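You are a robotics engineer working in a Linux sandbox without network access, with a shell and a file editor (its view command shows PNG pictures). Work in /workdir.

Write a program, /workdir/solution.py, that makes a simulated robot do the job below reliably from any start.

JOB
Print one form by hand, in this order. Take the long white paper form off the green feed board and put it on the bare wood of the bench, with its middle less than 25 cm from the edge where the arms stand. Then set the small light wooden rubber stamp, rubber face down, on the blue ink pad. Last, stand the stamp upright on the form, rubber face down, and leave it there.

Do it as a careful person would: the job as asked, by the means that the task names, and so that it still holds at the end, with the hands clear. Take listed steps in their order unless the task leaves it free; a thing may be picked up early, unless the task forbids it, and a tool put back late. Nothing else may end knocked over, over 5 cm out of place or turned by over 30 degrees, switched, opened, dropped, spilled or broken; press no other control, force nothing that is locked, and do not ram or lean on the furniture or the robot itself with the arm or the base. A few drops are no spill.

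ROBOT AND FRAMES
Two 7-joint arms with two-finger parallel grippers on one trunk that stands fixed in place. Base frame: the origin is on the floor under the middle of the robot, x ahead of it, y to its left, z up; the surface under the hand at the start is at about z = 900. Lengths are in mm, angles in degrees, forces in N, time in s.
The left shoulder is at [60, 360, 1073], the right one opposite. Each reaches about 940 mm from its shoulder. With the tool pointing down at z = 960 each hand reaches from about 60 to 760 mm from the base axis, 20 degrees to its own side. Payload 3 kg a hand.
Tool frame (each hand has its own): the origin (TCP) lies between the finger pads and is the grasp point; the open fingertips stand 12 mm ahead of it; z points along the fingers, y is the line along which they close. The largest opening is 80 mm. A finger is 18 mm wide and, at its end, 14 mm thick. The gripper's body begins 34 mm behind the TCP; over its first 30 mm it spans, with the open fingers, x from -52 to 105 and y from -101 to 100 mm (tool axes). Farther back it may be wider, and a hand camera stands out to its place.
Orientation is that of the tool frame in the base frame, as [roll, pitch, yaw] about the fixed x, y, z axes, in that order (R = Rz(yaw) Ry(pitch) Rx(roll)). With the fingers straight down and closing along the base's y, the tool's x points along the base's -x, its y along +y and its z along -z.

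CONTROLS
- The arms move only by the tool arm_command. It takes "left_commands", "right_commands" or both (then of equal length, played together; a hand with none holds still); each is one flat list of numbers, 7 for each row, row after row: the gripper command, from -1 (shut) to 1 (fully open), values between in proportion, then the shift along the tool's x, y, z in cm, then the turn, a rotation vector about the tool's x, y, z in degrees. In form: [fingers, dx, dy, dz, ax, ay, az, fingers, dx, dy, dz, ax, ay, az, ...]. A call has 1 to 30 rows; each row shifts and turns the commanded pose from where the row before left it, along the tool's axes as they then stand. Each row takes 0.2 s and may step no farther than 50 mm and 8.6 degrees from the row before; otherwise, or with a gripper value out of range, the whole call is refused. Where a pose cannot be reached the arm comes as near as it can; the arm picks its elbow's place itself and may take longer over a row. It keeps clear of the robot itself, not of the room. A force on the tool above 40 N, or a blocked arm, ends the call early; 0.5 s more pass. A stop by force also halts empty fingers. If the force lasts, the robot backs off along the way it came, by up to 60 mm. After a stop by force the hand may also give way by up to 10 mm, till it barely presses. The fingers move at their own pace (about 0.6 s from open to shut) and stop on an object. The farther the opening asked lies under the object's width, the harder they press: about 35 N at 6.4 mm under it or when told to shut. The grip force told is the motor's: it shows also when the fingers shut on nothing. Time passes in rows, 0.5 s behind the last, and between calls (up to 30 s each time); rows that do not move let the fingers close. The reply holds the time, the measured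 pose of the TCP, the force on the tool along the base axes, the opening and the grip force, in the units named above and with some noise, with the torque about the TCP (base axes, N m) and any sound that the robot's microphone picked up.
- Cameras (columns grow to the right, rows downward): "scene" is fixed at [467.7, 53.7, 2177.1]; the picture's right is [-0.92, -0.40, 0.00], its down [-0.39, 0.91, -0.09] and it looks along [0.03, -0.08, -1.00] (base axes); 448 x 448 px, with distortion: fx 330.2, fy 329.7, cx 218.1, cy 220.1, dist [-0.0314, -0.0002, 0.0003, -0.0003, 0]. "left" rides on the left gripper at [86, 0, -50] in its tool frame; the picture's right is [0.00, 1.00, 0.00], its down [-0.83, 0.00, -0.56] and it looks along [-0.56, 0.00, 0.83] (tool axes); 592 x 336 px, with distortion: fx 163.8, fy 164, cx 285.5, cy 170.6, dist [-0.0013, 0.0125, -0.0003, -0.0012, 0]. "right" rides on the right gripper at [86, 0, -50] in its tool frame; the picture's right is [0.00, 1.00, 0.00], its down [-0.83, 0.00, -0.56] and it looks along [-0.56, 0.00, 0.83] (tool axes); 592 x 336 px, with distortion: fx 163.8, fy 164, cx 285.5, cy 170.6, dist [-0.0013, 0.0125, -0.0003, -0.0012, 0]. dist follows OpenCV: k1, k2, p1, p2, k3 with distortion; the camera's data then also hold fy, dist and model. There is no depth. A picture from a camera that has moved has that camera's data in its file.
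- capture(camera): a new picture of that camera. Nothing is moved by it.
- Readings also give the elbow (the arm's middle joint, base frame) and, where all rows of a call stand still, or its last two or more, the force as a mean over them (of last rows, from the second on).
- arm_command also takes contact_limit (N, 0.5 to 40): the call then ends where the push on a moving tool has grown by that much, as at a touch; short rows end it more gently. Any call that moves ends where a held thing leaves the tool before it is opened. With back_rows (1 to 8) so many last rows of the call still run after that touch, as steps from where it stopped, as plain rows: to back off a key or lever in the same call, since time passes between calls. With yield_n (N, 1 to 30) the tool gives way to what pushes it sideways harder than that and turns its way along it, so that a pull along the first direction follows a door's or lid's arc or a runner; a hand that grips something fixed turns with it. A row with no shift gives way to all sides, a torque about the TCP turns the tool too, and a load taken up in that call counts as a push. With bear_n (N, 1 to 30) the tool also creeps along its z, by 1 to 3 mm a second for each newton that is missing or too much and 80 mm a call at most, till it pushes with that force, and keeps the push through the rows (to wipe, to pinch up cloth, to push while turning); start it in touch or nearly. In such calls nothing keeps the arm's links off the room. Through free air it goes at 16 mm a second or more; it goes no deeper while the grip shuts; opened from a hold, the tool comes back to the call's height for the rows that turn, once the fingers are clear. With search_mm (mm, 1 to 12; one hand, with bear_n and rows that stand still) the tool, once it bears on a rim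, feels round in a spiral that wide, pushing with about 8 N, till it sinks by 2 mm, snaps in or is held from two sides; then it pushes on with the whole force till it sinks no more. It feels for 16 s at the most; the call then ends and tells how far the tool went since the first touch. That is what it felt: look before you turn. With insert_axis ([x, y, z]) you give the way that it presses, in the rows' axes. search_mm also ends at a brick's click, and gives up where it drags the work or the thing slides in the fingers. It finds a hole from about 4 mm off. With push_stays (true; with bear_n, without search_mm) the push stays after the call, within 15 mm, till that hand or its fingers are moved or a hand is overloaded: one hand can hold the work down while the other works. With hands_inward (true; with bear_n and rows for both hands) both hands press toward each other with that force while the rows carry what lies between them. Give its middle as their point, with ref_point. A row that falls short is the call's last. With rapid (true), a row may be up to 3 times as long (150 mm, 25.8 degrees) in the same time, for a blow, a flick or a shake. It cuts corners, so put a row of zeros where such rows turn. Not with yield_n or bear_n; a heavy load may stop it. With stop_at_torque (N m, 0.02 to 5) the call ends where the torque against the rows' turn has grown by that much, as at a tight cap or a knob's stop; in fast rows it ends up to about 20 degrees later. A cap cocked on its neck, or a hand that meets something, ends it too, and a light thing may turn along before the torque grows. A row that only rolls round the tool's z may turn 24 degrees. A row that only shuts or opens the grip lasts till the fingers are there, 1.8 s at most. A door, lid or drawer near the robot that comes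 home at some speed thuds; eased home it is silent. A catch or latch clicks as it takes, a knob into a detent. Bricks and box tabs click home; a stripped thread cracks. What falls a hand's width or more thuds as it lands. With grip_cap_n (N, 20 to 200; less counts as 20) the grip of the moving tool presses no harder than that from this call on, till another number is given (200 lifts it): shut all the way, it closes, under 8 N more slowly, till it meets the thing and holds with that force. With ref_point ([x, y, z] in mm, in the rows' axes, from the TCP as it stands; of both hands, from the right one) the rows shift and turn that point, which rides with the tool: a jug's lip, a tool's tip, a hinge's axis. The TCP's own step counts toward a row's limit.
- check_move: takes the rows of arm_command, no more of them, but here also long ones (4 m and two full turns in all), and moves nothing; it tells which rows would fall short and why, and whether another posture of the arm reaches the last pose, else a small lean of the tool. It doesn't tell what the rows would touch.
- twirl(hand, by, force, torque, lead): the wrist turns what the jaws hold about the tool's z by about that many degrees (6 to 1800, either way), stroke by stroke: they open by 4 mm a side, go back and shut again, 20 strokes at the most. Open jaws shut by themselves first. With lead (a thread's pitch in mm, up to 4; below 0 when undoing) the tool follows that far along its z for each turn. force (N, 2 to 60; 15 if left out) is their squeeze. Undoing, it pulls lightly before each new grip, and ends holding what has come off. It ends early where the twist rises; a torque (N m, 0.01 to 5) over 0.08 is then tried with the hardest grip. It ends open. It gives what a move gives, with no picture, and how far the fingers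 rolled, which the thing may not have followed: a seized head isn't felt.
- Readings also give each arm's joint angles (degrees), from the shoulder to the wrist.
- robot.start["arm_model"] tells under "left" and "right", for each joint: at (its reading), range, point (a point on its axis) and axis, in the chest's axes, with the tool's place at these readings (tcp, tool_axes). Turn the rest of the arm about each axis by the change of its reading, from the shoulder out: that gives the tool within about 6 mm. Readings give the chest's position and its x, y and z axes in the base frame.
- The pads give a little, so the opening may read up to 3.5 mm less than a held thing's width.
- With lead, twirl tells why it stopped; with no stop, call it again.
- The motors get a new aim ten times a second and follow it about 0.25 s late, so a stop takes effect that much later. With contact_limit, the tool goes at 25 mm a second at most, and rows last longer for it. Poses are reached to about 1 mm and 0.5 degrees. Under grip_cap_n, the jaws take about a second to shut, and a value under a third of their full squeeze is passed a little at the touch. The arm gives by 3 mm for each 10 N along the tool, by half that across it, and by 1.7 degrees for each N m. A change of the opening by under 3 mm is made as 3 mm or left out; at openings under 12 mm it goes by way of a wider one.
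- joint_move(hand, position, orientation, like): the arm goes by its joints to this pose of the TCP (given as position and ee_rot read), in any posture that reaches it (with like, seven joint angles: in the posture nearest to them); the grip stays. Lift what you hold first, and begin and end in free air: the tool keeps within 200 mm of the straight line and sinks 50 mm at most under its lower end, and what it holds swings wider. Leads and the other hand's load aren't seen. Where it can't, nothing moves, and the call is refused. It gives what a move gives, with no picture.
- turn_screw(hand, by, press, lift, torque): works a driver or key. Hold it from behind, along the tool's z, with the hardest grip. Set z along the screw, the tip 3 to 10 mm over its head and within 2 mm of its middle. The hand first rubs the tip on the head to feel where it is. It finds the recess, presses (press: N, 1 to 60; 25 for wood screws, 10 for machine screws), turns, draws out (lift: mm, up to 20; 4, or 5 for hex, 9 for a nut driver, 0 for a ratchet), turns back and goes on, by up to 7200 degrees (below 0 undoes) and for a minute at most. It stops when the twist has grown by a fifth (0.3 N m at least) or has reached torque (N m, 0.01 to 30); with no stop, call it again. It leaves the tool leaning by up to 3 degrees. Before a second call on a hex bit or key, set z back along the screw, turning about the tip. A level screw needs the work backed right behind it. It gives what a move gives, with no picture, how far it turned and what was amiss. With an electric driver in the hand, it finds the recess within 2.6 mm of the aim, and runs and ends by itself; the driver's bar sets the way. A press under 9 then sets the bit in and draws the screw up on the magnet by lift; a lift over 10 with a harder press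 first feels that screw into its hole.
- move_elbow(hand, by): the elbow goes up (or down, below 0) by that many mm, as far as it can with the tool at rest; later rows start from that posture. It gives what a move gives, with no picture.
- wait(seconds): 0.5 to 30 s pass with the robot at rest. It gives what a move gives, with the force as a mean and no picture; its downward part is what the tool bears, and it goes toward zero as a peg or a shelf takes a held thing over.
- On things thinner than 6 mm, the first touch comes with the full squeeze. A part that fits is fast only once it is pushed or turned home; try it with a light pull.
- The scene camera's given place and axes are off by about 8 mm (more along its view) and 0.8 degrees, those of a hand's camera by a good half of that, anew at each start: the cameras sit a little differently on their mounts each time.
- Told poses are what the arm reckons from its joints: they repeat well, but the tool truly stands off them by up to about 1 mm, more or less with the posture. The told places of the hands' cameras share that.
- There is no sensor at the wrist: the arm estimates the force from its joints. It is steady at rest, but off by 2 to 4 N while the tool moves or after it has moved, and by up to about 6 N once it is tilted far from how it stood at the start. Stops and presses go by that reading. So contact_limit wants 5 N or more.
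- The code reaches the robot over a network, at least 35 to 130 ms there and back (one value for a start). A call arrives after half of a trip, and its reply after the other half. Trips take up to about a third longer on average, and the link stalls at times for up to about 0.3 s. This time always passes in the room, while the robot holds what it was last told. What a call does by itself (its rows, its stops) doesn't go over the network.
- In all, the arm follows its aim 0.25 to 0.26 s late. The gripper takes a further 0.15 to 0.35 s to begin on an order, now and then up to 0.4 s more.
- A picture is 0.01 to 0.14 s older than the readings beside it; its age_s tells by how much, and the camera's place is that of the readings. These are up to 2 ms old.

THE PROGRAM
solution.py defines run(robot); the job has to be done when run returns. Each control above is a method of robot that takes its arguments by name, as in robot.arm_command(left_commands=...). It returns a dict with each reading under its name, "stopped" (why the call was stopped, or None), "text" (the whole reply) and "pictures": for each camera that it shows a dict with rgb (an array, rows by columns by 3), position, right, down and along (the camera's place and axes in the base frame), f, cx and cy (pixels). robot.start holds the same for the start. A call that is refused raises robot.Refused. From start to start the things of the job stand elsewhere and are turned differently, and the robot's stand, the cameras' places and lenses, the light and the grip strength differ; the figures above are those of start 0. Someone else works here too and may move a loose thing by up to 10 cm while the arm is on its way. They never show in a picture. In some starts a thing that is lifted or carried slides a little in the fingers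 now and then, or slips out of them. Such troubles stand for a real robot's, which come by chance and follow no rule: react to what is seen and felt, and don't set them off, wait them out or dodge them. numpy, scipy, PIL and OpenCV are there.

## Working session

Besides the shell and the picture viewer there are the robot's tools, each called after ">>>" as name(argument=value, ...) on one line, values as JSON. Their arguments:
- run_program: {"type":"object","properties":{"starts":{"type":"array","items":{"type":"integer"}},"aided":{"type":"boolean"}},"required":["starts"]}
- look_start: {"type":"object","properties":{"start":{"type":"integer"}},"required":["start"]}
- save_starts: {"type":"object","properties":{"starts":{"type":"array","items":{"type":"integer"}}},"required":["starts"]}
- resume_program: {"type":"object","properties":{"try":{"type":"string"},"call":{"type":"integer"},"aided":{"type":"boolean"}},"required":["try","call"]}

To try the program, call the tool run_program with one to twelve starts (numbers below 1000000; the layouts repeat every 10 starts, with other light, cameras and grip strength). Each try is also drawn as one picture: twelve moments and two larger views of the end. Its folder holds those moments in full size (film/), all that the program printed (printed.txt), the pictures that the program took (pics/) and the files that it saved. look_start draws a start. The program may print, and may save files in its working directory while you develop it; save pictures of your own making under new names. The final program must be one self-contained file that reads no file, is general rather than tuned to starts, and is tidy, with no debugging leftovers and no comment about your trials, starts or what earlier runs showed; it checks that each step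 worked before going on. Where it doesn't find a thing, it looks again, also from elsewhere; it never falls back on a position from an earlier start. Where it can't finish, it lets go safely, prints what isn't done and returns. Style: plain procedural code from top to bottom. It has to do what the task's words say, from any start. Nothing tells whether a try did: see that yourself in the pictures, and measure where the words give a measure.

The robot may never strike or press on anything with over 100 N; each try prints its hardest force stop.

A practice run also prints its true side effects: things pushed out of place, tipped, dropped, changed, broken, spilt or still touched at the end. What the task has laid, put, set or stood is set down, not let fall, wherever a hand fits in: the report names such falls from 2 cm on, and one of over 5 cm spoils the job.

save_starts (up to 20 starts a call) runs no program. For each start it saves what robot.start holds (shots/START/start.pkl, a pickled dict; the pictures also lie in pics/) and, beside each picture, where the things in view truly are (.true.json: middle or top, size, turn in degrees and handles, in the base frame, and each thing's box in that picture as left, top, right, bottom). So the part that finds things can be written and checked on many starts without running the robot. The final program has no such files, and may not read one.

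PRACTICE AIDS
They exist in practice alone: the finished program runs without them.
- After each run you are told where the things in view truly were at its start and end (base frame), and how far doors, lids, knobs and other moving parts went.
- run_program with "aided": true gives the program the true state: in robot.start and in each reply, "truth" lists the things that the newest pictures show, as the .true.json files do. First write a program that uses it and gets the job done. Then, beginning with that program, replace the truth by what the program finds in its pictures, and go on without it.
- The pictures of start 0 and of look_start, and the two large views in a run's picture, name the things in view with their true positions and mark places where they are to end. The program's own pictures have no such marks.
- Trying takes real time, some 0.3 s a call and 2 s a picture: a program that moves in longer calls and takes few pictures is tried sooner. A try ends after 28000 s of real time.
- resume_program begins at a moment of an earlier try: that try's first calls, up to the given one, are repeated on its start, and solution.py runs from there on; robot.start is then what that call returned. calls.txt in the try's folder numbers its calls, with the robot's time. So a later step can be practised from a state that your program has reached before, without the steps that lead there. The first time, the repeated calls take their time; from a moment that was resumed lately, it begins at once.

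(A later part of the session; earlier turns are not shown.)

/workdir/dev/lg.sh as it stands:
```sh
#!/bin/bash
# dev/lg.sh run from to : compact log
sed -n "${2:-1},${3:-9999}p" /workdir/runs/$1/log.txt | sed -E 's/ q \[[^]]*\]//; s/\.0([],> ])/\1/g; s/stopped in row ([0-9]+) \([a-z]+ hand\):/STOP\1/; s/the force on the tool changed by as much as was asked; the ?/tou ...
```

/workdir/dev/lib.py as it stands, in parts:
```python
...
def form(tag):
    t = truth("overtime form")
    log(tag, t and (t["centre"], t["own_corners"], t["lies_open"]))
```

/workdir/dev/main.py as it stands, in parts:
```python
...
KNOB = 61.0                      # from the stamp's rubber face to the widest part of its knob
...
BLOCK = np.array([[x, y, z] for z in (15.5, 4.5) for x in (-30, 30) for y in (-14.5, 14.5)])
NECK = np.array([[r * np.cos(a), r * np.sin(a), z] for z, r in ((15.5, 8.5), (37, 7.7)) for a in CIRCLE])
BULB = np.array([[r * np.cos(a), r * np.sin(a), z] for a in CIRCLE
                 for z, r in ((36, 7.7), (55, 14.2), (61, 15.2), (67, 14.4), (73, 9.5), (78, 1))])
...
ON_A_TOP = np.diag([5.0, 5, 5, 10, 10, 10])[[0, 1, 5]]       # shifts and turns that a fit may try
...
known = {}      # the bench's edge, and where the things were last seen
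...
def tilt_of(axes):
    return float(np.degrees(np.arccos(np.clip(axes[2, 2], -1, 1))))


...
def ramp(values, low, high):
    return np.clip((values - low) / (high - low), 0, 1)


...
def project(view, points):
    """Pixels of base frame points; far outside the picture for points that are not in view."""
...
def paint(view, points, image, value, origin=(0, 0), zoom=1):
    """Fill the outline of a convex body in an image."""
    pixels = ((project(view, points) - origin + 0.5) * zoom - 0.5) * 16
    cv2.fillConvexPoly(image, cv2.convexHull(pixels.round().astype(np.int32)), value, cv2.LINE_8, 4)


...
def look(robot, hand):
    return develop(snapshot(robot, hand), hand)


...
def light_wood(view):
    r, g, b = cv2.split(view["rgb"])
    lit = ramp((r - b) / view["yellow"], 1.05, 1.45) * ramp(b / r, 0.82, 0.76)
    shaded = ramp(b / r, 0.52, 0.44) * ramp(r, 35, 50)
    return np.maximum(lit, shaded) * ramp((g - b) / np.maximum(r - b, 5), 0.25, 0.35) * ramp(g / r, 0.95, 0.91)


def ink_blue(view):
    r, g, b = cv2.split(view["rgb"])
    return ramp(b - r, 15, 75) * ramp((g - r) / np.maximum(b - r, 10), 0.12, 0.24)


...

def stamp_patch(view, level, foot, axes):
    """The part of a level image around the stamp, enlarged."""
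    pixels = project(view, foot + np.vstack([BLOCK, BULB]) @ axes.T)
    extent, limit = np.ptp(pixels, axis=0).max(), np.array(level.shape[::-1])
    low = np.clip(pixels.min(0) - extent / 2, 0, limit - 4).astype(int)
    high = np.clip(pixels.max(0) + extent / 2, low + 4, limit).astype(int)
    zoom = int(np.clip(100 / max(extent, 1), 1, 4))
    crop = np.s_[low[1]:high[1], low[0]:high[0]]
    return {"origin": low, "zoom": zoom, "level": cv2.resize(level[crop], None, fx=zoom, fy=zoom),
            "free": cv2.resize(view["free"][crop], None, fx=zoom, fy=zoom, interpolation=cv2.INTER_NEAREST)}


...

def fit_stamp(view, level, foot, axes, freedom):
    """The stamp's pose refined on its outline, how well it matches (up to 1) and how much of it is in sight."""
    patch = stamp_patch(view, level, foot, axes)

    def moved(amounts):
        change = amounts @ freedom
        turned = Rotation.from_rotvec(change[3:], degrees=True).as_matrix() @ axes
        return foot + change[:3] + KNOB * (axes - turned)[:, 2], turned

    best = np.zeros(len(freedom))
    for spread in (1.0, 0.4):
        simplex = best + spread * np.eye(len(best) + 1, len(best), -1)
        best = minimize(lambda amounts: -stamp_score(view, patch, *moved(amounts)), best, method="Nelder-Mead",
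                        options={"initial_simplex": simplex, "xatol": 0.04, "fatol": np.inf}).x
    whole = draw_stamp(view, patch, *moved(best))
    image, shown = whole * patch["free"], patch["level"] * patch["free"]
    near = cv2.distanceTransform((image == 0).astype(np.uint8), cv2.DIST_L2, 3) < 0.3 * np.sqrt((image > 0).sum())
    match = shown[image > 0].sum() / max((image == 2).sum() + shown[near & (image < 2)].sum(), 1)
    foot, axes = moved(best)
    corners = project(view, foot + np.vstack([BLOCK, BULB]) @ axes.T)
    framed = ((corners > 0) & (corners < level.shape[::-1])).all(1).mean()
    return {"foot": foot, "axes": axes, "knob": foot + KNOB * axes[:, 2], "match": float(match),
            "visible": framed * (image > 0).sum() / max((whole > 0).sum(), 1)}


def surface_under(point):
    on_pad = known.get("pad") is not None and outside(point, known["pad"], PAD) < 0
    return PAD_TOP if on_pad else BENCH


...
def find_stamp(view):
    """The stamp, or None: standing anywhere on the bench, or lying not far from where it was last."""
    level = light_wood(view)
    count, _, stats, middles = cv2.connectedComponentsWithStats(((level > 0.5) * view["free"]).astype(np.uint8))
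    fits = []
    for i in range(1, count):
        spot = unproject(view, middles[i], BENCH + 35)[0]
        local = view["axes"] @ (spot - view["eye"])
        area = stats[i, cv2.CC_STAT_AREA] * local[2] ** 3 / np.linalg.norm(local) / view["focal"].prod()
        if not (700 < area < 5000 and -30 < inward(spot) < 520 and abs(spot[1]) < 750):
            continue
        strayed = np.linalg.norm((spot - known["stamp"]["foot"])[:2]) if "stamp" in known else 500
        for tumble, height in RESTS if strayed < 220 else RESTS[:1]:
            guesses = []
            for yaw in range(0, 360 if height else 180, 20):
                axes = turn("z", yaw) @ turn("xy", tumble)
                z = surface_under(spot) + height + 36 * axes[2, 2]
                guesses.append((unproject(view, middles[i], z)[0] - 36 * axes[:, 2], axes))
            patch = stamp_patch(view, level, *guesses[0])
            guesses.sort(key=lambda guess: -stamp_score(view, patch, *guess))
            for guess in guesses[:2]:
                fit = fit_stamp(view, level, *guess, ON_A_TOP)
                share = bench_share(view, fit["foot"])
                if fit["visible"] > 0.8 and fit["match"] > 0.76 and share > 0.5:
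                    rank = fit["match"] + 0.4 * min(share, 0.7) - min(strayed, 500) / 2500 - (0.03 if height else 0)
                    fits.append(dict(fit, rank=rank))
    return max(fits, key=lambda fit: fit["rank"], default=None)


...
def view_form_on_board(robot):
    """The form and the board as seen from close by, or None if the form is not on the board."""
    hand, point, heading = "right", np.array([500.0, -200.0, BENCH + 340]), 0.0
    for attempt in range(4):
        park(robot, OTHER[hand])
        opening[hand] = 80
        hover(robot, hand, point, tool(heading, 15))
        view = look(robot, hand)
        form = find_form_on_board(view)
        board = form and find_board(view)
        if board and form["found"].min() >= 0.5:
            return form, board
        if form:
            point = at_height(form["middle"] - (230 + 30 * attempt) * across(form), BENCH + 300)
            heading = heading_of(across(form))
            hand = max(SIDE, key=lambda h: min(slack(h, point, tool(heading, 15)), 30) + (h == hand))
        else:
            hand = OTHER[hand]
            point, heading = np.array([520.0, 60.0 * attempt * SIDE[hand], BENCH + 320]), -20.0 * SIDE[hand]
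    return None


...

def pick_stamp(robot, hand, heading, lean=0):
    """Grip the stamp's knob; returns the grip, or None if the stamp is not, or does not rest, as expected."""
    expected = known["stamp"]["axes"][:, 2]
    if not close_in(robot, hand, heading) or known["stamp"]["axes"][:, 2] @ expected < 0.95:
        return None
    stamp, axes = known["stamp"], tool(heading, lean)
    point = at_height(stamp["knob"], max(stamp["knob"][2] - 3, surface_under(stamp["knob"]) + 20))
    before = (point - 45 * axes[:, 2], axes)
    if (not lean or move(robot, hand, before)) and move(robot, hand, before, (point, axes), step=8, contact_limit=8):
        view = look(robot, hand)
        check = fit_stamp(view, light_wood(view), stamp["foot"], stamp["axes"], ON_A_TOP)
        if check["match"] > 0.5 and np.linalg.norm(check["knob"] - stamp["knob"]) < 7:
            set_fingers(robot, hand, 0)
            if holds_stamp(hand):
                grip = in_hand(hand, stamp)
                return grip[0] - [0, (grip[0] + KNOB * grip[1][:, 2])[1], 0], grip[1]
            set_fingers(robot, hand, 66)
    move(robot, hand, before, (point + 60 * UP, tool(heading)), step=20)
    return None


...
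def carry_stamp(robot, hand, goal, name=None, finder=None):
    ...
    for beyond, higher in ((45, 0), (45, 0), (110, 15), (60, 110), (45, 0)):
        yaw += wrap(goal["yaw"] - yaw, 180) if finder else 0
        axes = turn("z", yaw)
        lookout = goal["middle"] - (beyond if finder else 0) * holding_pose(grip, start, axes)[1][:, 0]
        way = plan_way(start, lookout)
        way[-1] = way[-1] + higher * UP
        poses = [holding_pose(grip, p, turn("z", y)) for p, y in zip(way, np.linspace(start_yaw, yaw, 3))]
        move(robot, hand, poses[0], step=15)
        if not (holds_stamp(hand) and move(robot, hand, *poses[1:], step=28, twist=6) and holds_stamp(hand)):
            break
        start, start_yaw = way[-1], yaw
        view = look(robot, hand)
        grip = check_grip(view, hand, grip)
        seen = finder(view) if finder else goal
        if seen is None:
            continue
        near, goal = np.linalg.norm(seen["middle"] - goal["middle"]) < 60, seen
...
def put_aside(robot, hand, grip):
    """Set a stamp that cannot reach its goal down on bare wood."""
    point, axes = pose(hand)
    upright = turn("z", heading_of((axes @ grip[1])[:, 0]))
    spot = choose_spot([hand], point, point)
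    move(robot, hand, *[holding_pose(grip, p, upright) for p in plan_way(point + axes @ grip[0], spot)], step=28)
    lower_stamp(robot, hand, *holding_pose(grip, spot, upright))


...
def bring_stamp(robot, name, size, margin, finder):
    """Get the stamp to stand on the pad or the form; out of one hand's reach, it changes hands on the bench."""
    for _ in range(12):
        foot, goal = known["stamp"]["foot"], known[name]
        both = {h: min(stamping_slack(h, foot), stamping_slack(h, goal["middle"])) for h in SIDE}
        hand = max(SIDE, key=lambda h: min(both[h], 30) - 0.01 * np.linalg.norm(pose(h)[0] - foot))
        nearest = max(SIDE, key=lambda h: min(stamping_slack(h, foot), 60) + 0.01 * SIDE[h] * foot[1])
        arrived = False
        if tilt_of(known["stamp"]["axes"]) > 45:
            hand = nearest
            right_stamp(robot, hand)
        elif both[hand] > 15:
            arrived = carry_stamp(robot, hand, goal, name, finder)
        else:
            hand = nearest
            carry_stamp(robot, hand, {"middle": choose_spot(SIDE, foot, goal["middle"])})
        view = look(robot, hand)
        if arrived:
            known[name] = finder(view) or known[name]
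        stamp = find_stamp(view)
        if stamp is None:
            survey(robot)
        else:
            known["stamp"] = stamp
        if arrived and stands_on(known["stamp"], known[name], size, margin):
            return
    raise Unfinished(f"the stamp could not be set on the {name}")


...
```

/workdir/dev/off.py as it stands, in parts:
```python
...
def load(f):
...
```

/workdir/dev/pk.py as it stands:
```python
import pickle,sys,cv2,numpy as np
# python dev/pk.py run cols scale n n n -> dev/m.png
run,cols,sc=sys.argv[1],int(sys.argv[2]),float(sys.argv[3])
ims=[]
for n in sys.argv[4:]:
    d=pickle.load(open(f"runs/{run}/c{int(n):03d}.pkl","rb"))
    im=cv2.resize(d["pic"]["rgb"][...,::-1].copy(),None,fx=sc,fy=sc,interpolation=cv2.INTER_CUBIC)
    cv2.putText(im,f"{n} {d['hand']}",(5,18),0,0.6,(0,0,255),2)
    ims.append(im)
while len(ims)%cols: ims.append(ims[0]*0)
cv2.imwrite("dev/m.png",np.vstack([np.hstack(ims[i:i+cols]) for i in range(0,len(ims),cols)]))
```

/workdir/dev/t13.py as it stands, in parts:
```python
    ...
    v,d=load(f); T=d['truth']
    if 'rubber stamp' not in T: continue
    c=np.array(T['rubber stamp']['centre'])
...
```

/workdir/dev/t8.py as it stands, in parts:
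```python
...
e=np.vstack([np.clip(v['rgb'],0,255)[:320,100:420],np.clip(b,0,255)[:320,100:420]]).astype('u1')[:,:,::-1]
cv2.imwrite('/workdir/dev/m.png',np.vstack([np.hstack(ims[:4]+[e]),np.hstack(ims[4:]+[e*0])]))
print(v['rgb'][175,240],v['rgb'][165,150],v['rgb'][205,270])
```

```bash
cd /workdir && cat > dev/sl.sh <<'E'
#!/bin/bash
# stamp-centred compact log after a marker: dev/sl.sh run marker lines
awk -v m="$2" 'f{print} $0~m{f=1}' /workdir/runs/$1/log.txt | grep -vE "move False|plan_way|find_pad|close_in True|right_stamp None" | head -${3:-40} | sed -E 's/ q \[[^]]*\]//; s/\.[0-9]([],> ])/\1/g; s/stopped in row ([0-9]+) \([a-z]+ hand\):/STOP\1/; s/the force on the tool changed by as much as was asked; the ?/touch/; s/arm_c //; s/capture (left|right)//; s/< form[^>]*>//; s/<stamp/<S/; s/<p pad[^>]*>//; s/ t [0-9]+//; s/ visible=[0-9.]+//; s/ rank=[0-9.]+//; s/find_stamp \{foot=/fs/; s/axes=//; s/match=//; s/(left|right) //; s/, /,/g' | tr '\n' '|' | sed 's/  */ /g'; echo
E
chmod +x dev/sl.sh; dev/sl.sh 008_start226 TOPPLED 62; echo; dev/sl.sh 008_start237 TOPPLED 44;  echo; dev/sl.sh 008_start213 TOPPLED 120
```

```text
60 <S [471,361,922] -40 108> | find_stamp None|61 [270,379,1300] w 79 |63 <S [471,361,922] -40 108> |65 <S [471,361,922] -40 108> | fs[449,382,930] [yaw139 tilt110] 0.83}| fs[446,405,930] [yaw133 tilt110] 0.86}| choose_spot [460,365,900]|66 [485,363,1018] w 65 |68 <S [471,361,922] -40 108> | fs[449,379,930] [yaw139 tilt110] 0.81}|69 [492,341,964] w 65 |71 <S [471,361,922] -40 108> | fs[452,380,930] [yaw136 tilt110] 0.76}|72 [493,340,919] w 65 |74 <S [471,361,922] -40 108> |75 [493,340,979] w 65 | pick_stamp None|77 <S [471,361,922] -40 108> | fs[451,380,930] [yaw136 tilt110] 0.82}| choose_spot [460,365,900]|78 [493,341,964] w 65 |80 <S [471,361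,922] -40 108> | find_stamp None|81 [493,340,1019] w 65 |83 <S [471,361,922] -40 108> | fs[448,381,930] [yaw138 tilt110] 0.87}|84 [490,342,964] w 65 |86 <S [471,361,922] -40 108> | find_stamp None|87 [491,343,1019] w 65 |89 <S [471,361,922] -40 108> | fs[448,381,930] [yaw138 tilt110] 0.85}|90 [490,342,964] w 65 |92 <S [471,361,922] -40 108> | find_stamp None| close_in False| pick_stamp None|94 <S [471,361,922] -40 108> | find_stamp None|95 [269,381,1299] w 79 |97 <S [471,361,922] -40 108> |99 <S [471,361,922] -40 108> | fs[448,381,930] [yaw140 tilt110] 0.81}| fs[446,405,930] [yaw133 tilt110] 0.87}| choose_spot [460,365,900]|100 [484,364,1018] w 65 |102 <S [471,361,922] -40 108> | fs[449,378,930] [yaw140 tilt110] 0.81}|103 [493,341,964] w 65 |105 <S [471,361,922] -40 108> | fs[452,380,930] [yaw136 tilt110] 0.77}|106 [493,341,920] w 65 |108 <S [471,361,922] -40 108> |109 [493,339,979] w 65 | pick_stamp None|111 <S [471,361,922] -40 108> | fs[454,378,930] [yaw136 tilt110] 0.81}| choose_spot [460,365,900]|112 [495,339,964] w 65 |114 <S [471,361,922] -40 108> | fs[451,378,930] [yaw140 tilt110] 0.77}|

61 <S [569,350,939] -82 0> | fs[570,351,900] [yaw98 tilt0] 0.95}| choose_spot [350,-175,900]|62 [570,351,1071] w 66 |64 <S [569,350,939] -82 0> | fs[571,351,900] [yaw98 tilt0] 0.93}|65 [571,351,1016] w 66 |67 <S [569,350,939] -82 0> | fs[570,350,900] [yaw98 tilt0] 0.95}|68 [571,350,958] w 66 |70 <S [569,350,939] -82 0> |71 [571,350,958] w 30 | pick_stamp ([0,0,58],[yaw81 tilt180])|72 [570,350,987] w 30 |73 [477,127,988] w 0 STOP10 the held thing left the tool; the commanded pose is now the|74 [476,127,988] w 65 |75 [476,127,1046] w 65 | carry_stamp False|77 <S [448,181,916] -108 89> | fs[487,169,915] [yaw-108 tilt90] 0.91}| choose_spot [445,385,900]|78 [429,188,1025] w 65 |80 <S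 [448,181,916] -108 89> | fs[488,168,915] [yaw-108 tilt90] 0.87}|81 [430,187,970] w 65 |83 <S [448,181,916] -108 89> | fs[428,187,930] [yaw161 tilt110] 0.81}|84 [482,168,963] w 65 |86 <S [448,181,916] -108 89> | fs[486,169,915] [yaw-108 tilt90] 0.86}|87 [427,188,970] w 65 |89 <S [448,181,916] -108 89> | fs[427,187,930] [yaw161 tilt110] 0.81}|90 [481,169,964] w 65 |92 <S [448,181,916] -108 89> | fs[485,168,915] [yaw-109 tilt90] 0.86}| close_in False| pick_stamp None|94 <S [448,181,916] -108 89> | fs[485,169,915] [yaw-108 tilt90] 0.86}| choose_spot [445,385,900]|95 [429,187,970] w 65 |97 <S [448,181,916] -108 89> | fs[428,186,930] [yaw164 tilt110] 0.81}|

63 <S [559,300,916] 99 89> | fs[522,294,915] [yaw99 tilt90] 0.95}| choose_spot [440,325,900]|64 [582,304,1025] w 65 |66 <S [559,300,916] 99 89> | fs[522,294,915] [yaw99 tilt90] 0.95}|67 [583,304,971] w 65 |69 <S [559,300,916] 99 89> | fs[522,295,915] [yaw99 tilt90] 0.95}|70 [581,305,919] w 65 |72 <S [559,300,916] 99 89> |73 [581,305,919] w 29 | pick_stamp ([60,-0,4],[yaw89 tilt90])|74 [467,319,949] w 0 STOP14 the held thing left the tool; the commanded pose is now the|75 [467,320,949] w 0 | lower_stamp False|76 [467,320,949] w 65 |77 [467,320,1007] w 65 |78 [467,320,1027] w 65 |80 <S [472,306,916] 153 89> | fs[455,273,915] [yaw152 tilt90] 0.96}| choose_spot [440,315,900]|81 [483,327,1026] w 65 |83 <S [472,306,916] 153 89> | fs[455,273,915] [yaw153 tilt90] 0.96}|84 [483,327,971] w 65 |86 <S [472,306,916] 153 89> | fs[455,272,915] [yaw153 tilt90] 0.97}|87 [496,352,955] w 65 |88 [483,327,919] w 65 |90 <S [472,306,916] 153 89> |91 [483,327,919] w 29 | pick_stamp ([44,-0,42],[yaw89 tilt130])|92 [483,327,978] w 29 |93 [483,327,978] w 29 |94 [483,326,964] w 29 STOP10 touch| lower_stamp True|95 [483,326,964] w 66 |96 [483,327,1022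] w 66 |97 [483,326,1042] w 66 |99 <S [482,323,939] 153 0> | fs[482,324,900] [yaw153 tilt0] 0.95}| choose_spot [460,-240,900]|100 [482,324,1071] w 66 |102 <S [482,323,939] 153 0> | fs[483,322,900] [yaw152 tilt0] 0.95}|103 [482,322,1015] w 66 |105 <S [482,323,939] 153 0> | fs[483,322,900] [yaw153 tilt0] 0.97}|106 [483,322,957] w 66 |108 <S [482,323,939] 153 0> |109 [483,322,957] w 30 | pick_stamp ([0,0,57],[yaw23 tilt180])|110 [483,322,987] w 30 |111 [480,215,990] w 0 STOP6 the held thing left the tool; the commanded pose is now the |112 [480,215,990] w 66 |113 [479,217,1046] w 66 | carry_stamp False|115 <S [481,227,939] 127 0> | fs[482,227,900] [yaw129 tilt0] 0.96}|116 [270,380,1300] w 79 |117 [483,227,1071] w 65 |119 <S [481,227,939] 127 0> | fs[481,227,900] [yaw126 tilt0] 0.95}|120 [482,227,1015] w 65 |122 <S [481,227,939] 127 0> | fs[481,228,900] [yaw125 tilt0] 0.96}|123 [481,228,957] w 65 |125 <S [481,227,939] 127 0> |126 [481,228,958] w 29 | pick_stamp ([0,0,58],[yaw134 tilt180])|127 [481,228,987] w 30 |128 [479,-326,986] w 0 STOP22 the held thing left the tool; the commanded pose is now th|129 [479,-326,986] w 66 |130 [479,-326,1044] w 66 | carry_stamp False|132 <S [459,-283,939] 66 0> | fs[460,-282,900] [yaw65 tilt0] 0.97}|133 [461,-282,1071] w 66 |135 <S [459,-283,939] 66 0> | fs[460,-282,900] [yaw66 tilt0] 0.97}|136 [460,-282,1015] w 66 |138 <S [459,-283,939] 66 0> | fs[460,-282,900] [yaw65 tilt0] 0.97}|139 [460,-282,957] w 66 |141 <S [459,-283,939] 66 0> |142 [460,-282,957] w 29 | pick_stamp ([0,0,57],[yaw140 tilt180])|143 [461,-283,987] w 29 |144 [473,-422,987] w 0 STOP7 the held thing left the tool; the commanded pose is now the|145 [473,-422,988] w 66 |146 [473,-422,1045] w 66 | carry_stamp False|148 <S [476,-429,918] 22 85> | fs[461,-393,915] [yaw25 tilt90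] 0.91}| choose_spot [440,-240,900]|149 [486,-448,1025] w 66 |151 <S [476,-429,918] 22 85> | fs[462,-395,915] [yaw22 tilt90] 0.94}|152 [485,-452,970] w 66 |154 <S [476,-429,918] 22 85> | fs[462,-396,915] [yaw22 tilt90] 0.93}|155 [485,-452,920] w 66 |157 <S [476,-429,918] 22 85> |158 [485,-452,920] w 30 | pick_stamp ([60,2,4],[yaw93 tilt90])|159 [439,-239,949] w 30 |160 [439,-239,949] w 30 |161 [440,-239,915] w 30 STOP18 touch| lower_stamp True|162 [439,-239,914] w 66 |163 [439,-239,972] w 66 |164 [438,-239,992] w 66 |166 <S [426,-218,916] 31 89> | fs[406,-185,915] [yaw32 tilt90] 0.97}| choose_spot [440,-240,900]|167 [439,-238,971] w 66 |169 <S [426,-218,916] 31 89> | fs[407,-185,915] [yaw32 tilt90] 0.97}|170 [455,-261,954] w 66 |
```

```bash
cd /workdir
cat > dev/sv.py <<'E'
from off import *
def truth_pose(T):
    return T['rubber stamp']
ims=[]
for a in sys.argv[1:]:
    run,n=a.split(':'); v,d=load((glob.glob('/workdir/runs/'+run)[0].split('/')[-1],int(n)))
    c=np.array(d['truth']['rubber stamp']['centre']); lv=M.light_wood(v)
    px=M.project(v,c+np.array([[x,y,z] for x in(-55,55) for y in(-55,55) for z in(-15,25)])); m=M.project(v,c); r=int(np.clip(np.ptp(px,axis=0).max()/2,20,90))
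    A=np.array([[130/r,0,130-m[0]*130/r],[0,130/r,130-m[1]*130/r]])
    rgb=cv2.warpAffine(np.clip(v['rgb'][...,::-1],0,255).astype('u1'),A,(260,260))
    g=cv2.cvtColor(cv2.warpAffine((lv*200+(1-v['free'])*55).astype('u1'),A,(260,260)),cv2.COLOR_GRAY2BGR)
    s=M.find_stamp(v) or M.fit_stamp(v,lv,M.known['stamp']['foot'],M.known['stamp']['axes'],M.ON_A_TOP)
    for part in (M.BLOCK,M.NECK,M.BULB):
        p=M.project(v,s['foot']+part@s['axes'].T)@A[:,:2].T+A[:,2]
        cv2.polylines(g,[cv2.convexHull(p.astype(np.int32))],True,(0,0,255) if 'rank' in s else (255,128,0),1)
    cv2.putText(g,f"{a[-7:]} {s['match']:.2f} t{M.tilt_of(s['axes']):.0f}",(3,14),0,.5,(0,255,255),1)
    ims.append(np.hstack([rgb,g]))
while len(ims)%3: ims.append(ims[0]*0)
cv2.imwrite('/workdir/dev/m.png',np.vstack([np.hstack(ims[i:i+3]) for i in range(0,len(ims),3)]))
E
python dev/sv.py 008*226:60 008*226:68 008*226:71 008*226:74 008*226:80 008*237:80 008*237:83 008*237:86 008*213:86
```

```text
(no output)
```

View /workdir/dev/m.png

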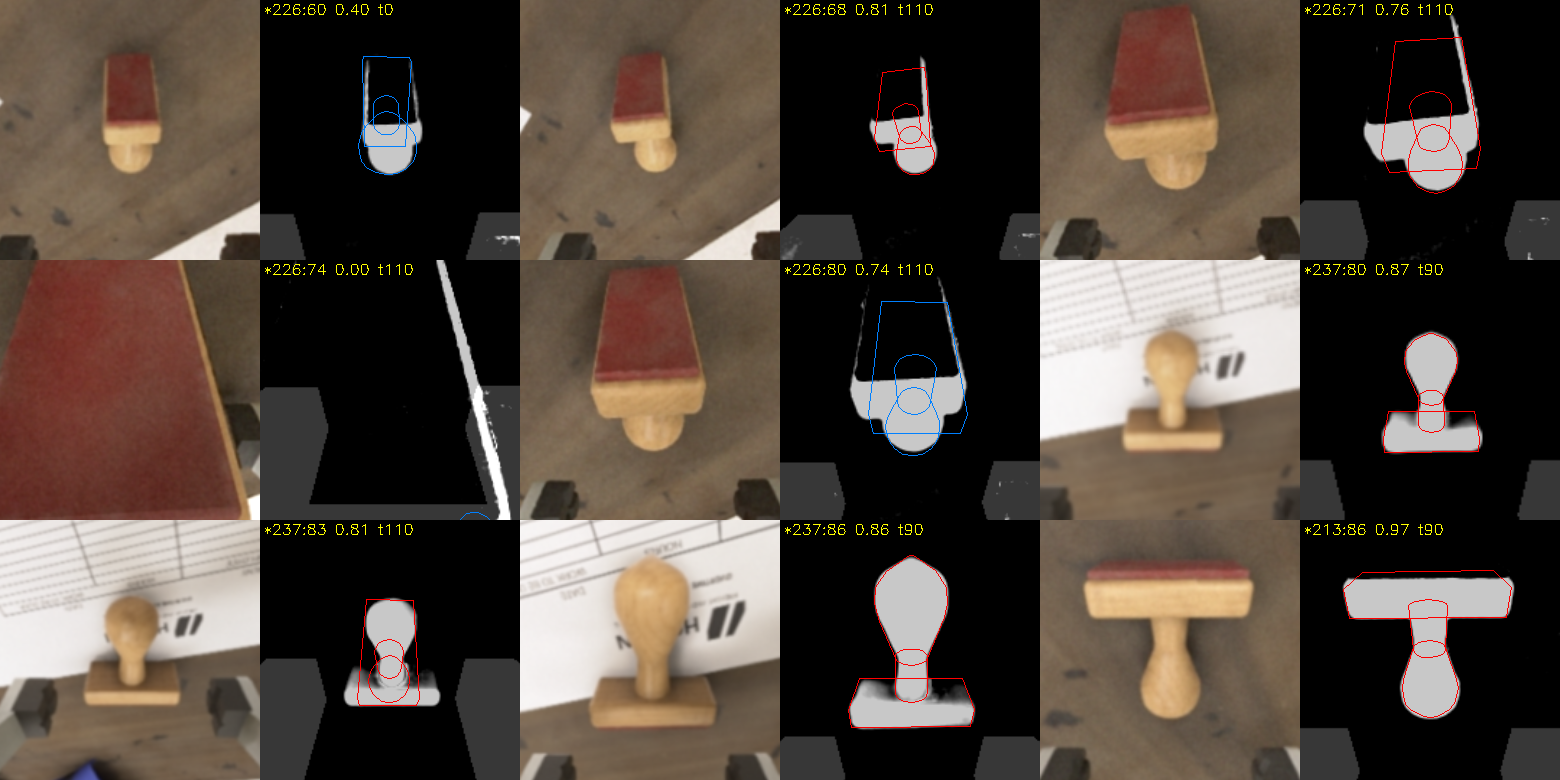

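```bash
cd /workdir && python - <<'E'
s=open('dev/main.py').read()
def rep(a,b,n=1):
    global s
    assert s.count(a)==n,(s.count(a),a)
    s=s.replace(a,b)
rep('''def ink_blue(view):''','''def rubber_red(view):
    r, g, b = cv2.split(view["rgb"])
    return ramp(g / r, 0.62, 0.52) * ramp((g - b) / np.maximum(r - b, 5), 0.3, 0.2)


def ink_blue(view):''')
rep('''NECK = np.array(''','''RUBBER = BLOCK[4:] * [0.95, 0.9, 0]
NECK = np.array(''')
a=s.index('def stamp_patch('); b=s.index('def surface_under')
s=s[:a]+'''def stamp_patch(view, foot, axes):
    """The stamp's two colours in the part of the view around it, enlarged."""
    pixels = project(view, foot + np.vstack([BLOCK, BULB]) @ axes.T)
    extent, limit = np.ptp(pixels, axis=0).max(), np.array(view["free"].shape[::-1])
    low = np.clip(pixels.min(0) - extent / 2, 0, limit - 4).astype(int)
    high = np.clip(pixels.max(0) + extent / 2, low + 4, limit).astype(int)
    zoom = int(np.clip(100 / max(extent, 1), 1, 4))
    crop = np.s_[low[1]:high[1], low[0]:high[0]]
    part = dict(view, rgb=view["rgb"][crop])
    wood, rubber = (cv2.resize(colour(part), None, fx=zoom, fy=zoom) for colour in (light_wood, rubber_red))
    return {"origin": low, "zoom": zoom, "wood": wood, "rubber": rubber,
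            "free": cv2.resize(view["free"][crop], None, fx=zoom, fy=zoom, interpolation=cv2.INTER_NEAREST)}


def draw_stamp(view, patch, foot, axes):
    """3 where the stamp must show rubber, 2 where light wood, 1 where it may: a long side bears a label."""
    image = np.zeros_like(patch["free"])
    x, _, z = (view["eye"] - foot) @ axes
    handle, block = [(NECK, 2), (BULB, 2)], [(BLOCK, 1)]
    if abs(x) > 40:
        block.append((BLOCK[BLOCK[:, 0] * x > 0], 2))
    if z > 20:
        block.append((BLOCK[:4], 2))
    for part, value in block + handle if z > 0 else handle + block + [(RUBBER, 3)]:
        paint(view, foot + part @ axes.T, image, value, patch["origin"], patch["zoom"])
    return image


def stamp_score(view, patch, foot, axes):
    image = draw_stamp(view, patch, foot, axes) * patch["free"]
    return float((2 * patch["rubber"][image == 3] - 1).sum() + (2 * patch["wood"][image == 2] - 1).sum()
                 + np.maximum(2 * patch["wood"][image == 1] - 1, -0.2).sum())


def fit_stamp(view, foot, axes, freedom):
    """The stamp's pose refined on its outline, how well it matches (up to 1) and how much of it is in sight."""
    patch = stamp_patch(view, foot, axes)

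    def moved(amounts):
        change = amounts @ freedom
        turned = Rotation.from_rotvec(change[3:], degrees=True).as_matrix() @ axes
        return foot + change[:3] + KNOB * (axes - turned)[:, 2], turned

    best = np.zeros(len(freedom))
    for spread in (1.0, 0.4):
        simplex = best + spread * np.eye(len(best) + 1, len(best), -1)
        best = minimize(lambda amounts: -stamp_score(view, patch, *moved(amounts)), best, method="Nelder-Mead",
                        options={"initial_simplex": simplex, "xatol": 0.04, "fatol": np.inf}).x
    foot, axes = moved(best)
    whole = draw_stamp(view, patch, foot, axes)
    image = whole * patch["free"]
    shown = np.where(image == 3, patch["rubber"], patch["wood"]) * patch["free"]
    near = cv2.distanceTransform((image == 0).astype(np.uint8), cv2.DIST_L2, 3) < 0.3 * np.sqrt((image > 0).sum())
    match = shown[image > 0].sum() / max((image > 1).sum() + shown[near & (image < 2)].sum(), 1)
    corners = project(view, foot + np.vstack([BLOCK, BULB]) @ axes.T)
    framed = ((corners > 0) & (corners < view["free"].shape[::-1])).all(1).mean()
    return {"foot": foot, "axes": axes, "knob": foot + KNOB * axes[:, 2], "match": float(match),
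            "visible": framed * (image > 0).sum() / max((whole > 0).sum(), 1)}


'''+s[b:]
rep('''    level = light_wood(view)
    count, _, stats, middles = cv2.connectedComponentsWithStats(((level > 0.5) * view["free"]).astype(np.uint8))''','''    count, _, stats, middles = cv2.connectedComponentsWithStats((light_wood(view) > 0.5) * view["free"])''')
rep("stamp_patch(view, level, *guesses[0])","stamp_patch(view, *guesses[0])")
rep("fit_stamp(view, level, *guess, ON_A_TOP)","fit_stamp(view, *guess, ON_A_TOP)")
rep("fit_stamp(view, light_wood(view), ","fit_stamp(view, ",2)
rep("700 < area < 5000","500 < area < 5000")
rep('''        view = look(robot, hand)
        check = fit_stamp(view, stamp["foot"], stamp["axes"], ON_A_TOP)
        if check["match"] > 0.5 and np.linalg.norm(check["knob"] - stamp["knob"]) < 7:
            set_fingers''','''        if tilt_of(stamp["axes"]) > 45 or still_there(look(robot, hand), stamp):
            set_fingers''')
rep('''def pick_stamp(''','''def still_there(view, stamp):
    seen = fit_stamp(view, stamp["foot"], stamp["axes"], ON_A_TOP)
    return seen["match"] > 0.5 and np.linalg.norm(seen["knob"] - stamp["knob"]) < 7


def pick_stamp(''')
open('dev/main.py','w').write(s)
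t=open('dev/sv.py').read().replace("fit_stamp(v,lv,","fit_stamp(v,")
open('dev/sv.py','w').write(t)
E
cat > dev/t15.py <<'E'
# stamp finder against truth on free-standing captures: python dev/t15.py 'glob'
from off import *
from multiprocessing import Pool
def job(f):
    cv2.setNumThreads(1)
    d=pickle.load(open(f,'rb')); h=d['hand']; r=d['readings']
    if 'edge' not in d['known'] or 'rubber stamp' not in d['truth'] or r[h+'_grip_width']<50: return
    T=d['truth']['rubber stamp']; c=np.array(T['centre']); P=np.array(r[h+'_position'])
    if np.linalg.norm(P-c)<45 or np.linalg.norm((P-c)[:2])>330: return
    v,d=load(f); s=M.find_stamp(v); k=('up' if T['tilt']<20 else 'side' if T['tilt']<98 else 'end')+('-far' if P[2]>1150 else '-near')
    if s is None: return k,f[-12:-4],np.nan,np.nan,np.nan
    return k,f[-12:-4],np.linalg.norm((s['foot']+39*s['axes'][:,2]-c)[:2]),abs(M.tilt_of(s['axes'])-T['tilt']),s['match']
if __name__=="__main__":
    fs=sorted(sum((glob.glob(f"/workdir/runs/{g}/c[0-9]*.pkl") for g in sys.argv[1:]),[]))
    fs=[f for f in fs if not(('start226' in f or 'start237' in f or 'start166' in f) and int(f[-7:-4])>105)]
    with Pool(2) as p: R_=[r for r in p.map(job,fs) if r]
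    for k in sorted({r[0] for r in R_}):
        a=np.array([r[2:] for r in R_ if r[0]==k]); bad=[f"{r[1]}({r[2]:.0f},{r[3]:.0f})" for r in R_ if r[0]==k and not(r[2]<12 and r[3]<10)]
        print(k,len(a),"err",np.nanpercentile(a[:,0],[50,90]).round(1),"match",np.nanpercentile(a[:,2],[0,10,50]).round(2),"bad",len(bad),*bad[:10])
E
time OMP_NUM_THREADS=1 python dev/t15.py '008*' '007*'
```

```text
end-far 2 err [nan nan] match [nan nan nan] bad 2 226/c063(nan,nan) 226/c097(nan,nan)
end-near 12 err [2.8 3.3] match [0.82 0.83 0.84] bad 0
side-near 29 err [1.8 3.4] match [0.79 0.8  0.86] bad 0
up-far 26 err [1.9 3.8] match [0.77 0.83 0.86] bad 11 133/c024(nan,nan) 144/c025(nan,nan) 144/c044(nan,nan) 144/c054(nan,nan) 144/c074(nan,nan) 144/c084(nan,nan) 144/c094(nan,nan) 144/c104(nan,nan) 155/c024(nan,nan) 199/c025(nan,nan)
up-near 123 err [1.3 2.5] match [0.79 0.91 0.95] bad 1 144/c029(nan,nan)
numpy/lib/_nanfunctions_impl.py:1406: RuntimeWarning: All-NaN slice encountered
  return _nanquantile_unchecked(

real	0m31.422s
user	0m52.889s
sys	0m0.441s
```

```bash
cd /workdir && sed -i 's/step=28, twist=6/step=22, twist=6/; s/spot)\], step=28)/spot)], step=22)/; s/    for _ in range(12):\n        foot/XX/' dev/main.py && python - <<'E'
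s=open('/workdir/dev/main.py').read()
s=s.replace('''    for _ in range(12):
        foot, goal''','''    for _ in range(24):
        foot, goal''')
open('/workdir/dev/main.py','w').write(s)
E
grep -n "step=2[28]" dev/main.py | cut -c1-120; cat dev/main.py dev/test_topple.py dev/harness.py > solution.py
```

```text
990:        if not (holds_stamp(hand) and move(robot, hand, *poses[1:], step=22, twist=6) and holds_stamp(hand)):
1017:    move(robot, hand, *[holding_pose(grip, p, upright) for p in plan_way(point + axes @ grip[0], spot)], step=22)
```

>>> run_program(starts=[226,237,245], aided=true)

```text
start 226: the program ran to its end; ended at 229 s after 154 calls; force stops 0; side effects: none; picture: runs/009_start226/film.png
truly, at the start (base frame, mm): overtime form middle [829.0, -195.0, 985.0], its own corners [[852.0, 17.0, 964.0], [665.0, -335.0, 986.0], [807.0, -409.0, 987.0], [992.0, -55.0, 986.0]], 100% lying open; front bench strip top [314.0, -110.0, 900.0], turned -89.0 degrees; rubber stamp middle [515.0, 161.0, 939.0], turned 118.0 degrees; stamp pad top [419.0, -529.0, 914.0], turned 139.0 degrees; ink pad middle [395.0, -556.0, 908.0], turned 139.0 degrees; rag middle [641.0, 24.0, 919.0], its own corners [[654.0, 32.0, 900.0], [734.0, -16.0, 920.0], [699.0, 33.0, 958.0], [531.0, 69.0, 900.0]], 26% lying open; rag middle [564.0, -107.0, 918.0], its own corners [[568.0, -105.0, 900.0], [608.0, -57.0, 914.0], [573.0, -61.0, 918.0], [460.0, -117.0, 903.0]], 20% lying open; rag middle [676.0, 135.0, 913.0], its own corners [[680.0, 153.0, 901.0], [671.0, 54.0, 900.0], [665.0, 164.0, 922.0], [703.0, 245.0, 900.0]], 26% lying open; packing board middle [701.0, -158.0, 902.0], its own corners [[654.0, -112.0, 900.0], [648.0, -197.0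, 900.0], [747.0, -205.0, 900.0], [754.0, -120.0, 900.0]], 100% lying open; feed board middle [854.0, -322.0, 975.0], turned to -0.0 degrees (shut 0.0, open 35.0); numbering head middle [715.0, -72.0, 912.0], turned -101.0 degrees; numbering head plunger middle [728.0, -75.0, 920.0], slid to -0.0 (shut 0.0, open 2.0)
truly, at the end (base frame, mm): overtime form middle [323.0, 101.0, 900.0], its own corners [[241.0, 301.0, 900.0], [245.0, -99.0, 900.0], [405.0, -98.0, 900.0], [401.0, 302.0, 900.0]], 100% lying open; front bench strip top [314.0, -110.0, 900.0], turned -89.0 degrees; rubber stamp middle [322.0, 100.0, 939.0], turned -89.0 degrees; stamp pad top [419.0, -529.0, 914.0], turned 139.0 degrees; ink pad middle [395.0, -556.0, 908.0], turned 139.0 degrees
truly, parts that move: feed board turns from 0 (shut) to 35 (open) degrees: -0 at the start, -0 to -0 on the way, -0 at the end; numbering head plunger slides from 0 (shut) to 2 (open) mm: -0 at the start, -0 to -0 on the way, -0 at the end
done

start 237: the program ran to its end; ended at 228 s after 150 calls; force stops 0; side effects: none; picture: runs/009_start237/film.png
truly, at the start (base frame, mm): overtime form middle [873.0, -202.0, 985.0], its own corners [[917.0, 7.0, 964.0], [697.0, -326.0, 986.0], [831.0, -413.0, 987.0], [1049.0, -78.0, 986.0]], 100% lying open; front bench strip top [369.0, -68.0, 900.0], turned -95.0 degrees; rubber stamp middle [618.0, 345.0, 939.0], turned -40.0 degrees; stamp pad top [469.0, -336.0, 914.0], turned 14.0 degrees; ink pad middle [460.0, -301.0, 908.0], turned 14.0 degrees; rag middle [753.0, 142.0, 913.0], its own corners [[758.0, 159.0, 901.0], [740.0, 61.0, 900.0], [745.0, 172.0, 922.0], [790.0, 248.0, 900.0]], 26% lying open; rag middle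 [707.0, 35.0, 919.0], its own corners [[721.0, 41.0, 900.0], [796.0, -14.0, 920.0], [766.0, 37.0, 958.0], [603.0, 89.0, 900.0]], 26% lying open; rag middle [618.0, -89.0, 918.0], its own corners [[622.0, -88.0, 900.0], [667.0, -43.0, 914.0], [631.0, -44.0, 918.0], [514.0, -89.0, 903.0]], 20% lying open; plastic spacer middle [800.0, -18.0, 903.0], turned -61.0 degrees; numbering head middle [772.0, -68.0, 912.0], turned -107.0 degrees; brass plug middle [807.0, -64.0, 903.0], turned -75.0 degrees; tape roll middle [868.0, -27.0, 909.0], turned -95.0 degrees
truly, at the end (base frame, mm): overtime form middle [392.0, 94.0, 900.0], its own corners [[334.0, 301.0, 900.0], [290.0, -96.0, 900.0], [449.0, -114.0, 900.0], [493.0, 283.0, 900.0]], 100% lying open; front bench strip top [369.0, -68.0, 900.0], turned -95.0 degrees; rubber stamp middle [393.0, 99.0, 939.0], turned -93.0 degrees; stamp pad top [469.0, -336.0, 914.0], turned 14.0 degrees; ink pad middle [460.0, -301.0, 908.0], turned 14.0 degrees
truly, parts that move: feed board turns from 0 (shut) to 35 (open) degrees: -0 at the start, -0 to -0 on the way, -0 at the end; numbering head plunger slides from 0 (shut) to 2 (open) mm: -0 at the start, -0 to -0 on the way, -0 at the end
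done

start 245: the program crashed; ended at 43 s after 31 calls; force stops 0; side effects: none; picture: runs/009_start245/film.png
truly, at the start (base frame, mm): overtime form middle [908.0, -125.0, 985.0], its own corners [[916.0, 88.0, 964.0], [755.0, -277.0, 986.0], [902.0, -341.0, 987.0], [1060.0, 27.0, 986.0]], 100% lying open; front bench strip top [388.0, -79.0, 900.0], turned -85.0 degrees; rubber stamp middle [602.0, 260.0, 939.0], turned -171.0 degrees; stamp pad top [463.0, -403.0, 914.0], turned 59.0 degrees; rag middle [731.0, 193.0, 913.0], its own corners [[733.0, 210.0, 901.0], [732.0, 111.0, 900.0], [718.0, 221.0, 922.0], [750.0, 304.0, 900.0]], 26% lying open; rag middle [704.0, 80.0, 919.0], its own corners [[717.0, 88.0, 900.0], [800.0, 46.0, 920.0], [761.0, 92.0, 958.0], [592.0, 116.0, 900.0]], 26% lying open; ink pad middle [432.0, -385.0, 908.0], turned 59.0 degrees; rag middle [638.0, -58.0, 918.0], its own corners [[641.0, -55.0, 900.0], [677.0, -4.0, 914.0], [643.0, -11.0, 918.0], [534.0, -75.0, 903.0]], 20% lying open; plastic spacer middle [805.0, 43.0, 903.0], turned -52.0 degrees; numbering head middle [785.0, -11.0, 912.0], turned -97.0 degrees; brass plug middle [819.0, -1.0, 903.0], turned -65.0 degrees; tape roll middle [873.0, 46.0, 909.0], turned -85.0 degrees; small spanner middle [853.0, -7.0, 905.0], turned -75.0 degrees; lead spacer middle [853.0, -7.0, 902.0], turned -35.0 degrees
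truly, at the end (base frame, mm): overtime form middle [908.0, -125.0, 985.0], its own corners [[916.0, 88.0, 964.0], [755.0, -277.0, 986.0], [902.0, -341.0, 987.0], [1060.0, 27.0, 986.0]], 100% lying open; front bench strip top [388.0, -79.0, 900.0], turned -85.0 degrees; rubber stamp middle [602.0, 260.0, 939.0], turned -171.0 degrees; stamp pad top [463.0, -403.0, 914.0], turned 59.0 degrees; rag middle [704.0, 80.0, 919.0], its own corners [[717.0, 88.0, 900.0], [800.0, 46.0, 920.0], [761.0, 92.0, 958.0], [592.0, 116.0, 900.0]], 26% lying open; rag middle [638.0, -58.0, 918.0], its own corners [[641.0, -55.0, 900.0], [677.0, -4.0, 914.0], [643.0, -11.0, 918.0], [534.0, -75.0, 903.0]], 20% lying open; rag middle [731.0, 193.0, 913.0], its own corners [[733.0, 210.0, 901.0], [732.0, 111.0, 900.0], [718.0, 221.0, 922.0], [750.0, 304.0, 900.0]], 26% lying open; numbering head middle [785.0, -11.0, 912.0], turned -97.0 degrees; ink pad middle [432.0, -385.0, 908.0], turned 59.0 degrees; plastic spacer middle [805.0, 43.0, 903.0], turned -52.0 degrees
truly, parts that move: numbering head plunger slides from 0 (shut) to 2 (open) mm: -0 at the start, -0 to -0 on the way, -0 at the end
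Traceback (most recent call last):
  File "solution.py", line 1175, in run
    _run(_Rec(robot))
    ~~~~^^^^^^^^^^^^^
  File "solution.py", line 1115, in _test
    get_bearings(robot); place_form(robot); survey(robot)
                         ~~~~~~~~~~^^^^^^^
  File "solution.py", line 855, in place_form
    raise Unfinished("the form could not be laid on the bench")
<run_path>.Unfinished: the form could not be laid on the bench
```

```bash
cd /workdir && wc -l dev/main.py; dev/lg.sh 009_start245 20 40 | grep -v "^[0-9]* cap" | cut -c1-150; python dev/pk.py 009_start245 2 1.0 21 24 28 31 2>/dev/null || python dev/pk.py 009_start245 2 1.0 21 24
```

```text
1110 dev/main.py
19 right t 28.2 [500.3, -199.9, 1239.5] w 80 
    find_form_on_board {middle=[900.6, -134.1, 986] yaw=68.63 score=0.51 size=[385.6, 169] found=[0.3, 0.8, 0.9, 0.4]}
    find_board {middle=[939, -253.8, 986] yaw=54.10 score=0.62 size=[537.3, 262.4] found=[0.6, 1, 0.2, 1]}
22 right t 32 [685.3, -49.9, 1199.5] w 80 
    find_form_on_board {middle=[908.8, -119.7, 986] yaw=67.92 score=0.62 size=[381.6, 170.6] found=[0.6, 0.4, 1, 1]}
    find_board {middle=[941.6, -252.7, 986] yaw=53.84 score=0.58 size=[537.3, 266.5] found=[0.6, 1, 0.3, 0.8]}
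25 right t 34.2 [668.2, -22.4, 1200.3] w 80 
    find_form_on_board None
28 right t 39.1 [268.9, -379.6, 1298.1] w 80 
29 left t 41.9 [521.1, 121, 1218.3] w 80 
    find_form_on_board None
```

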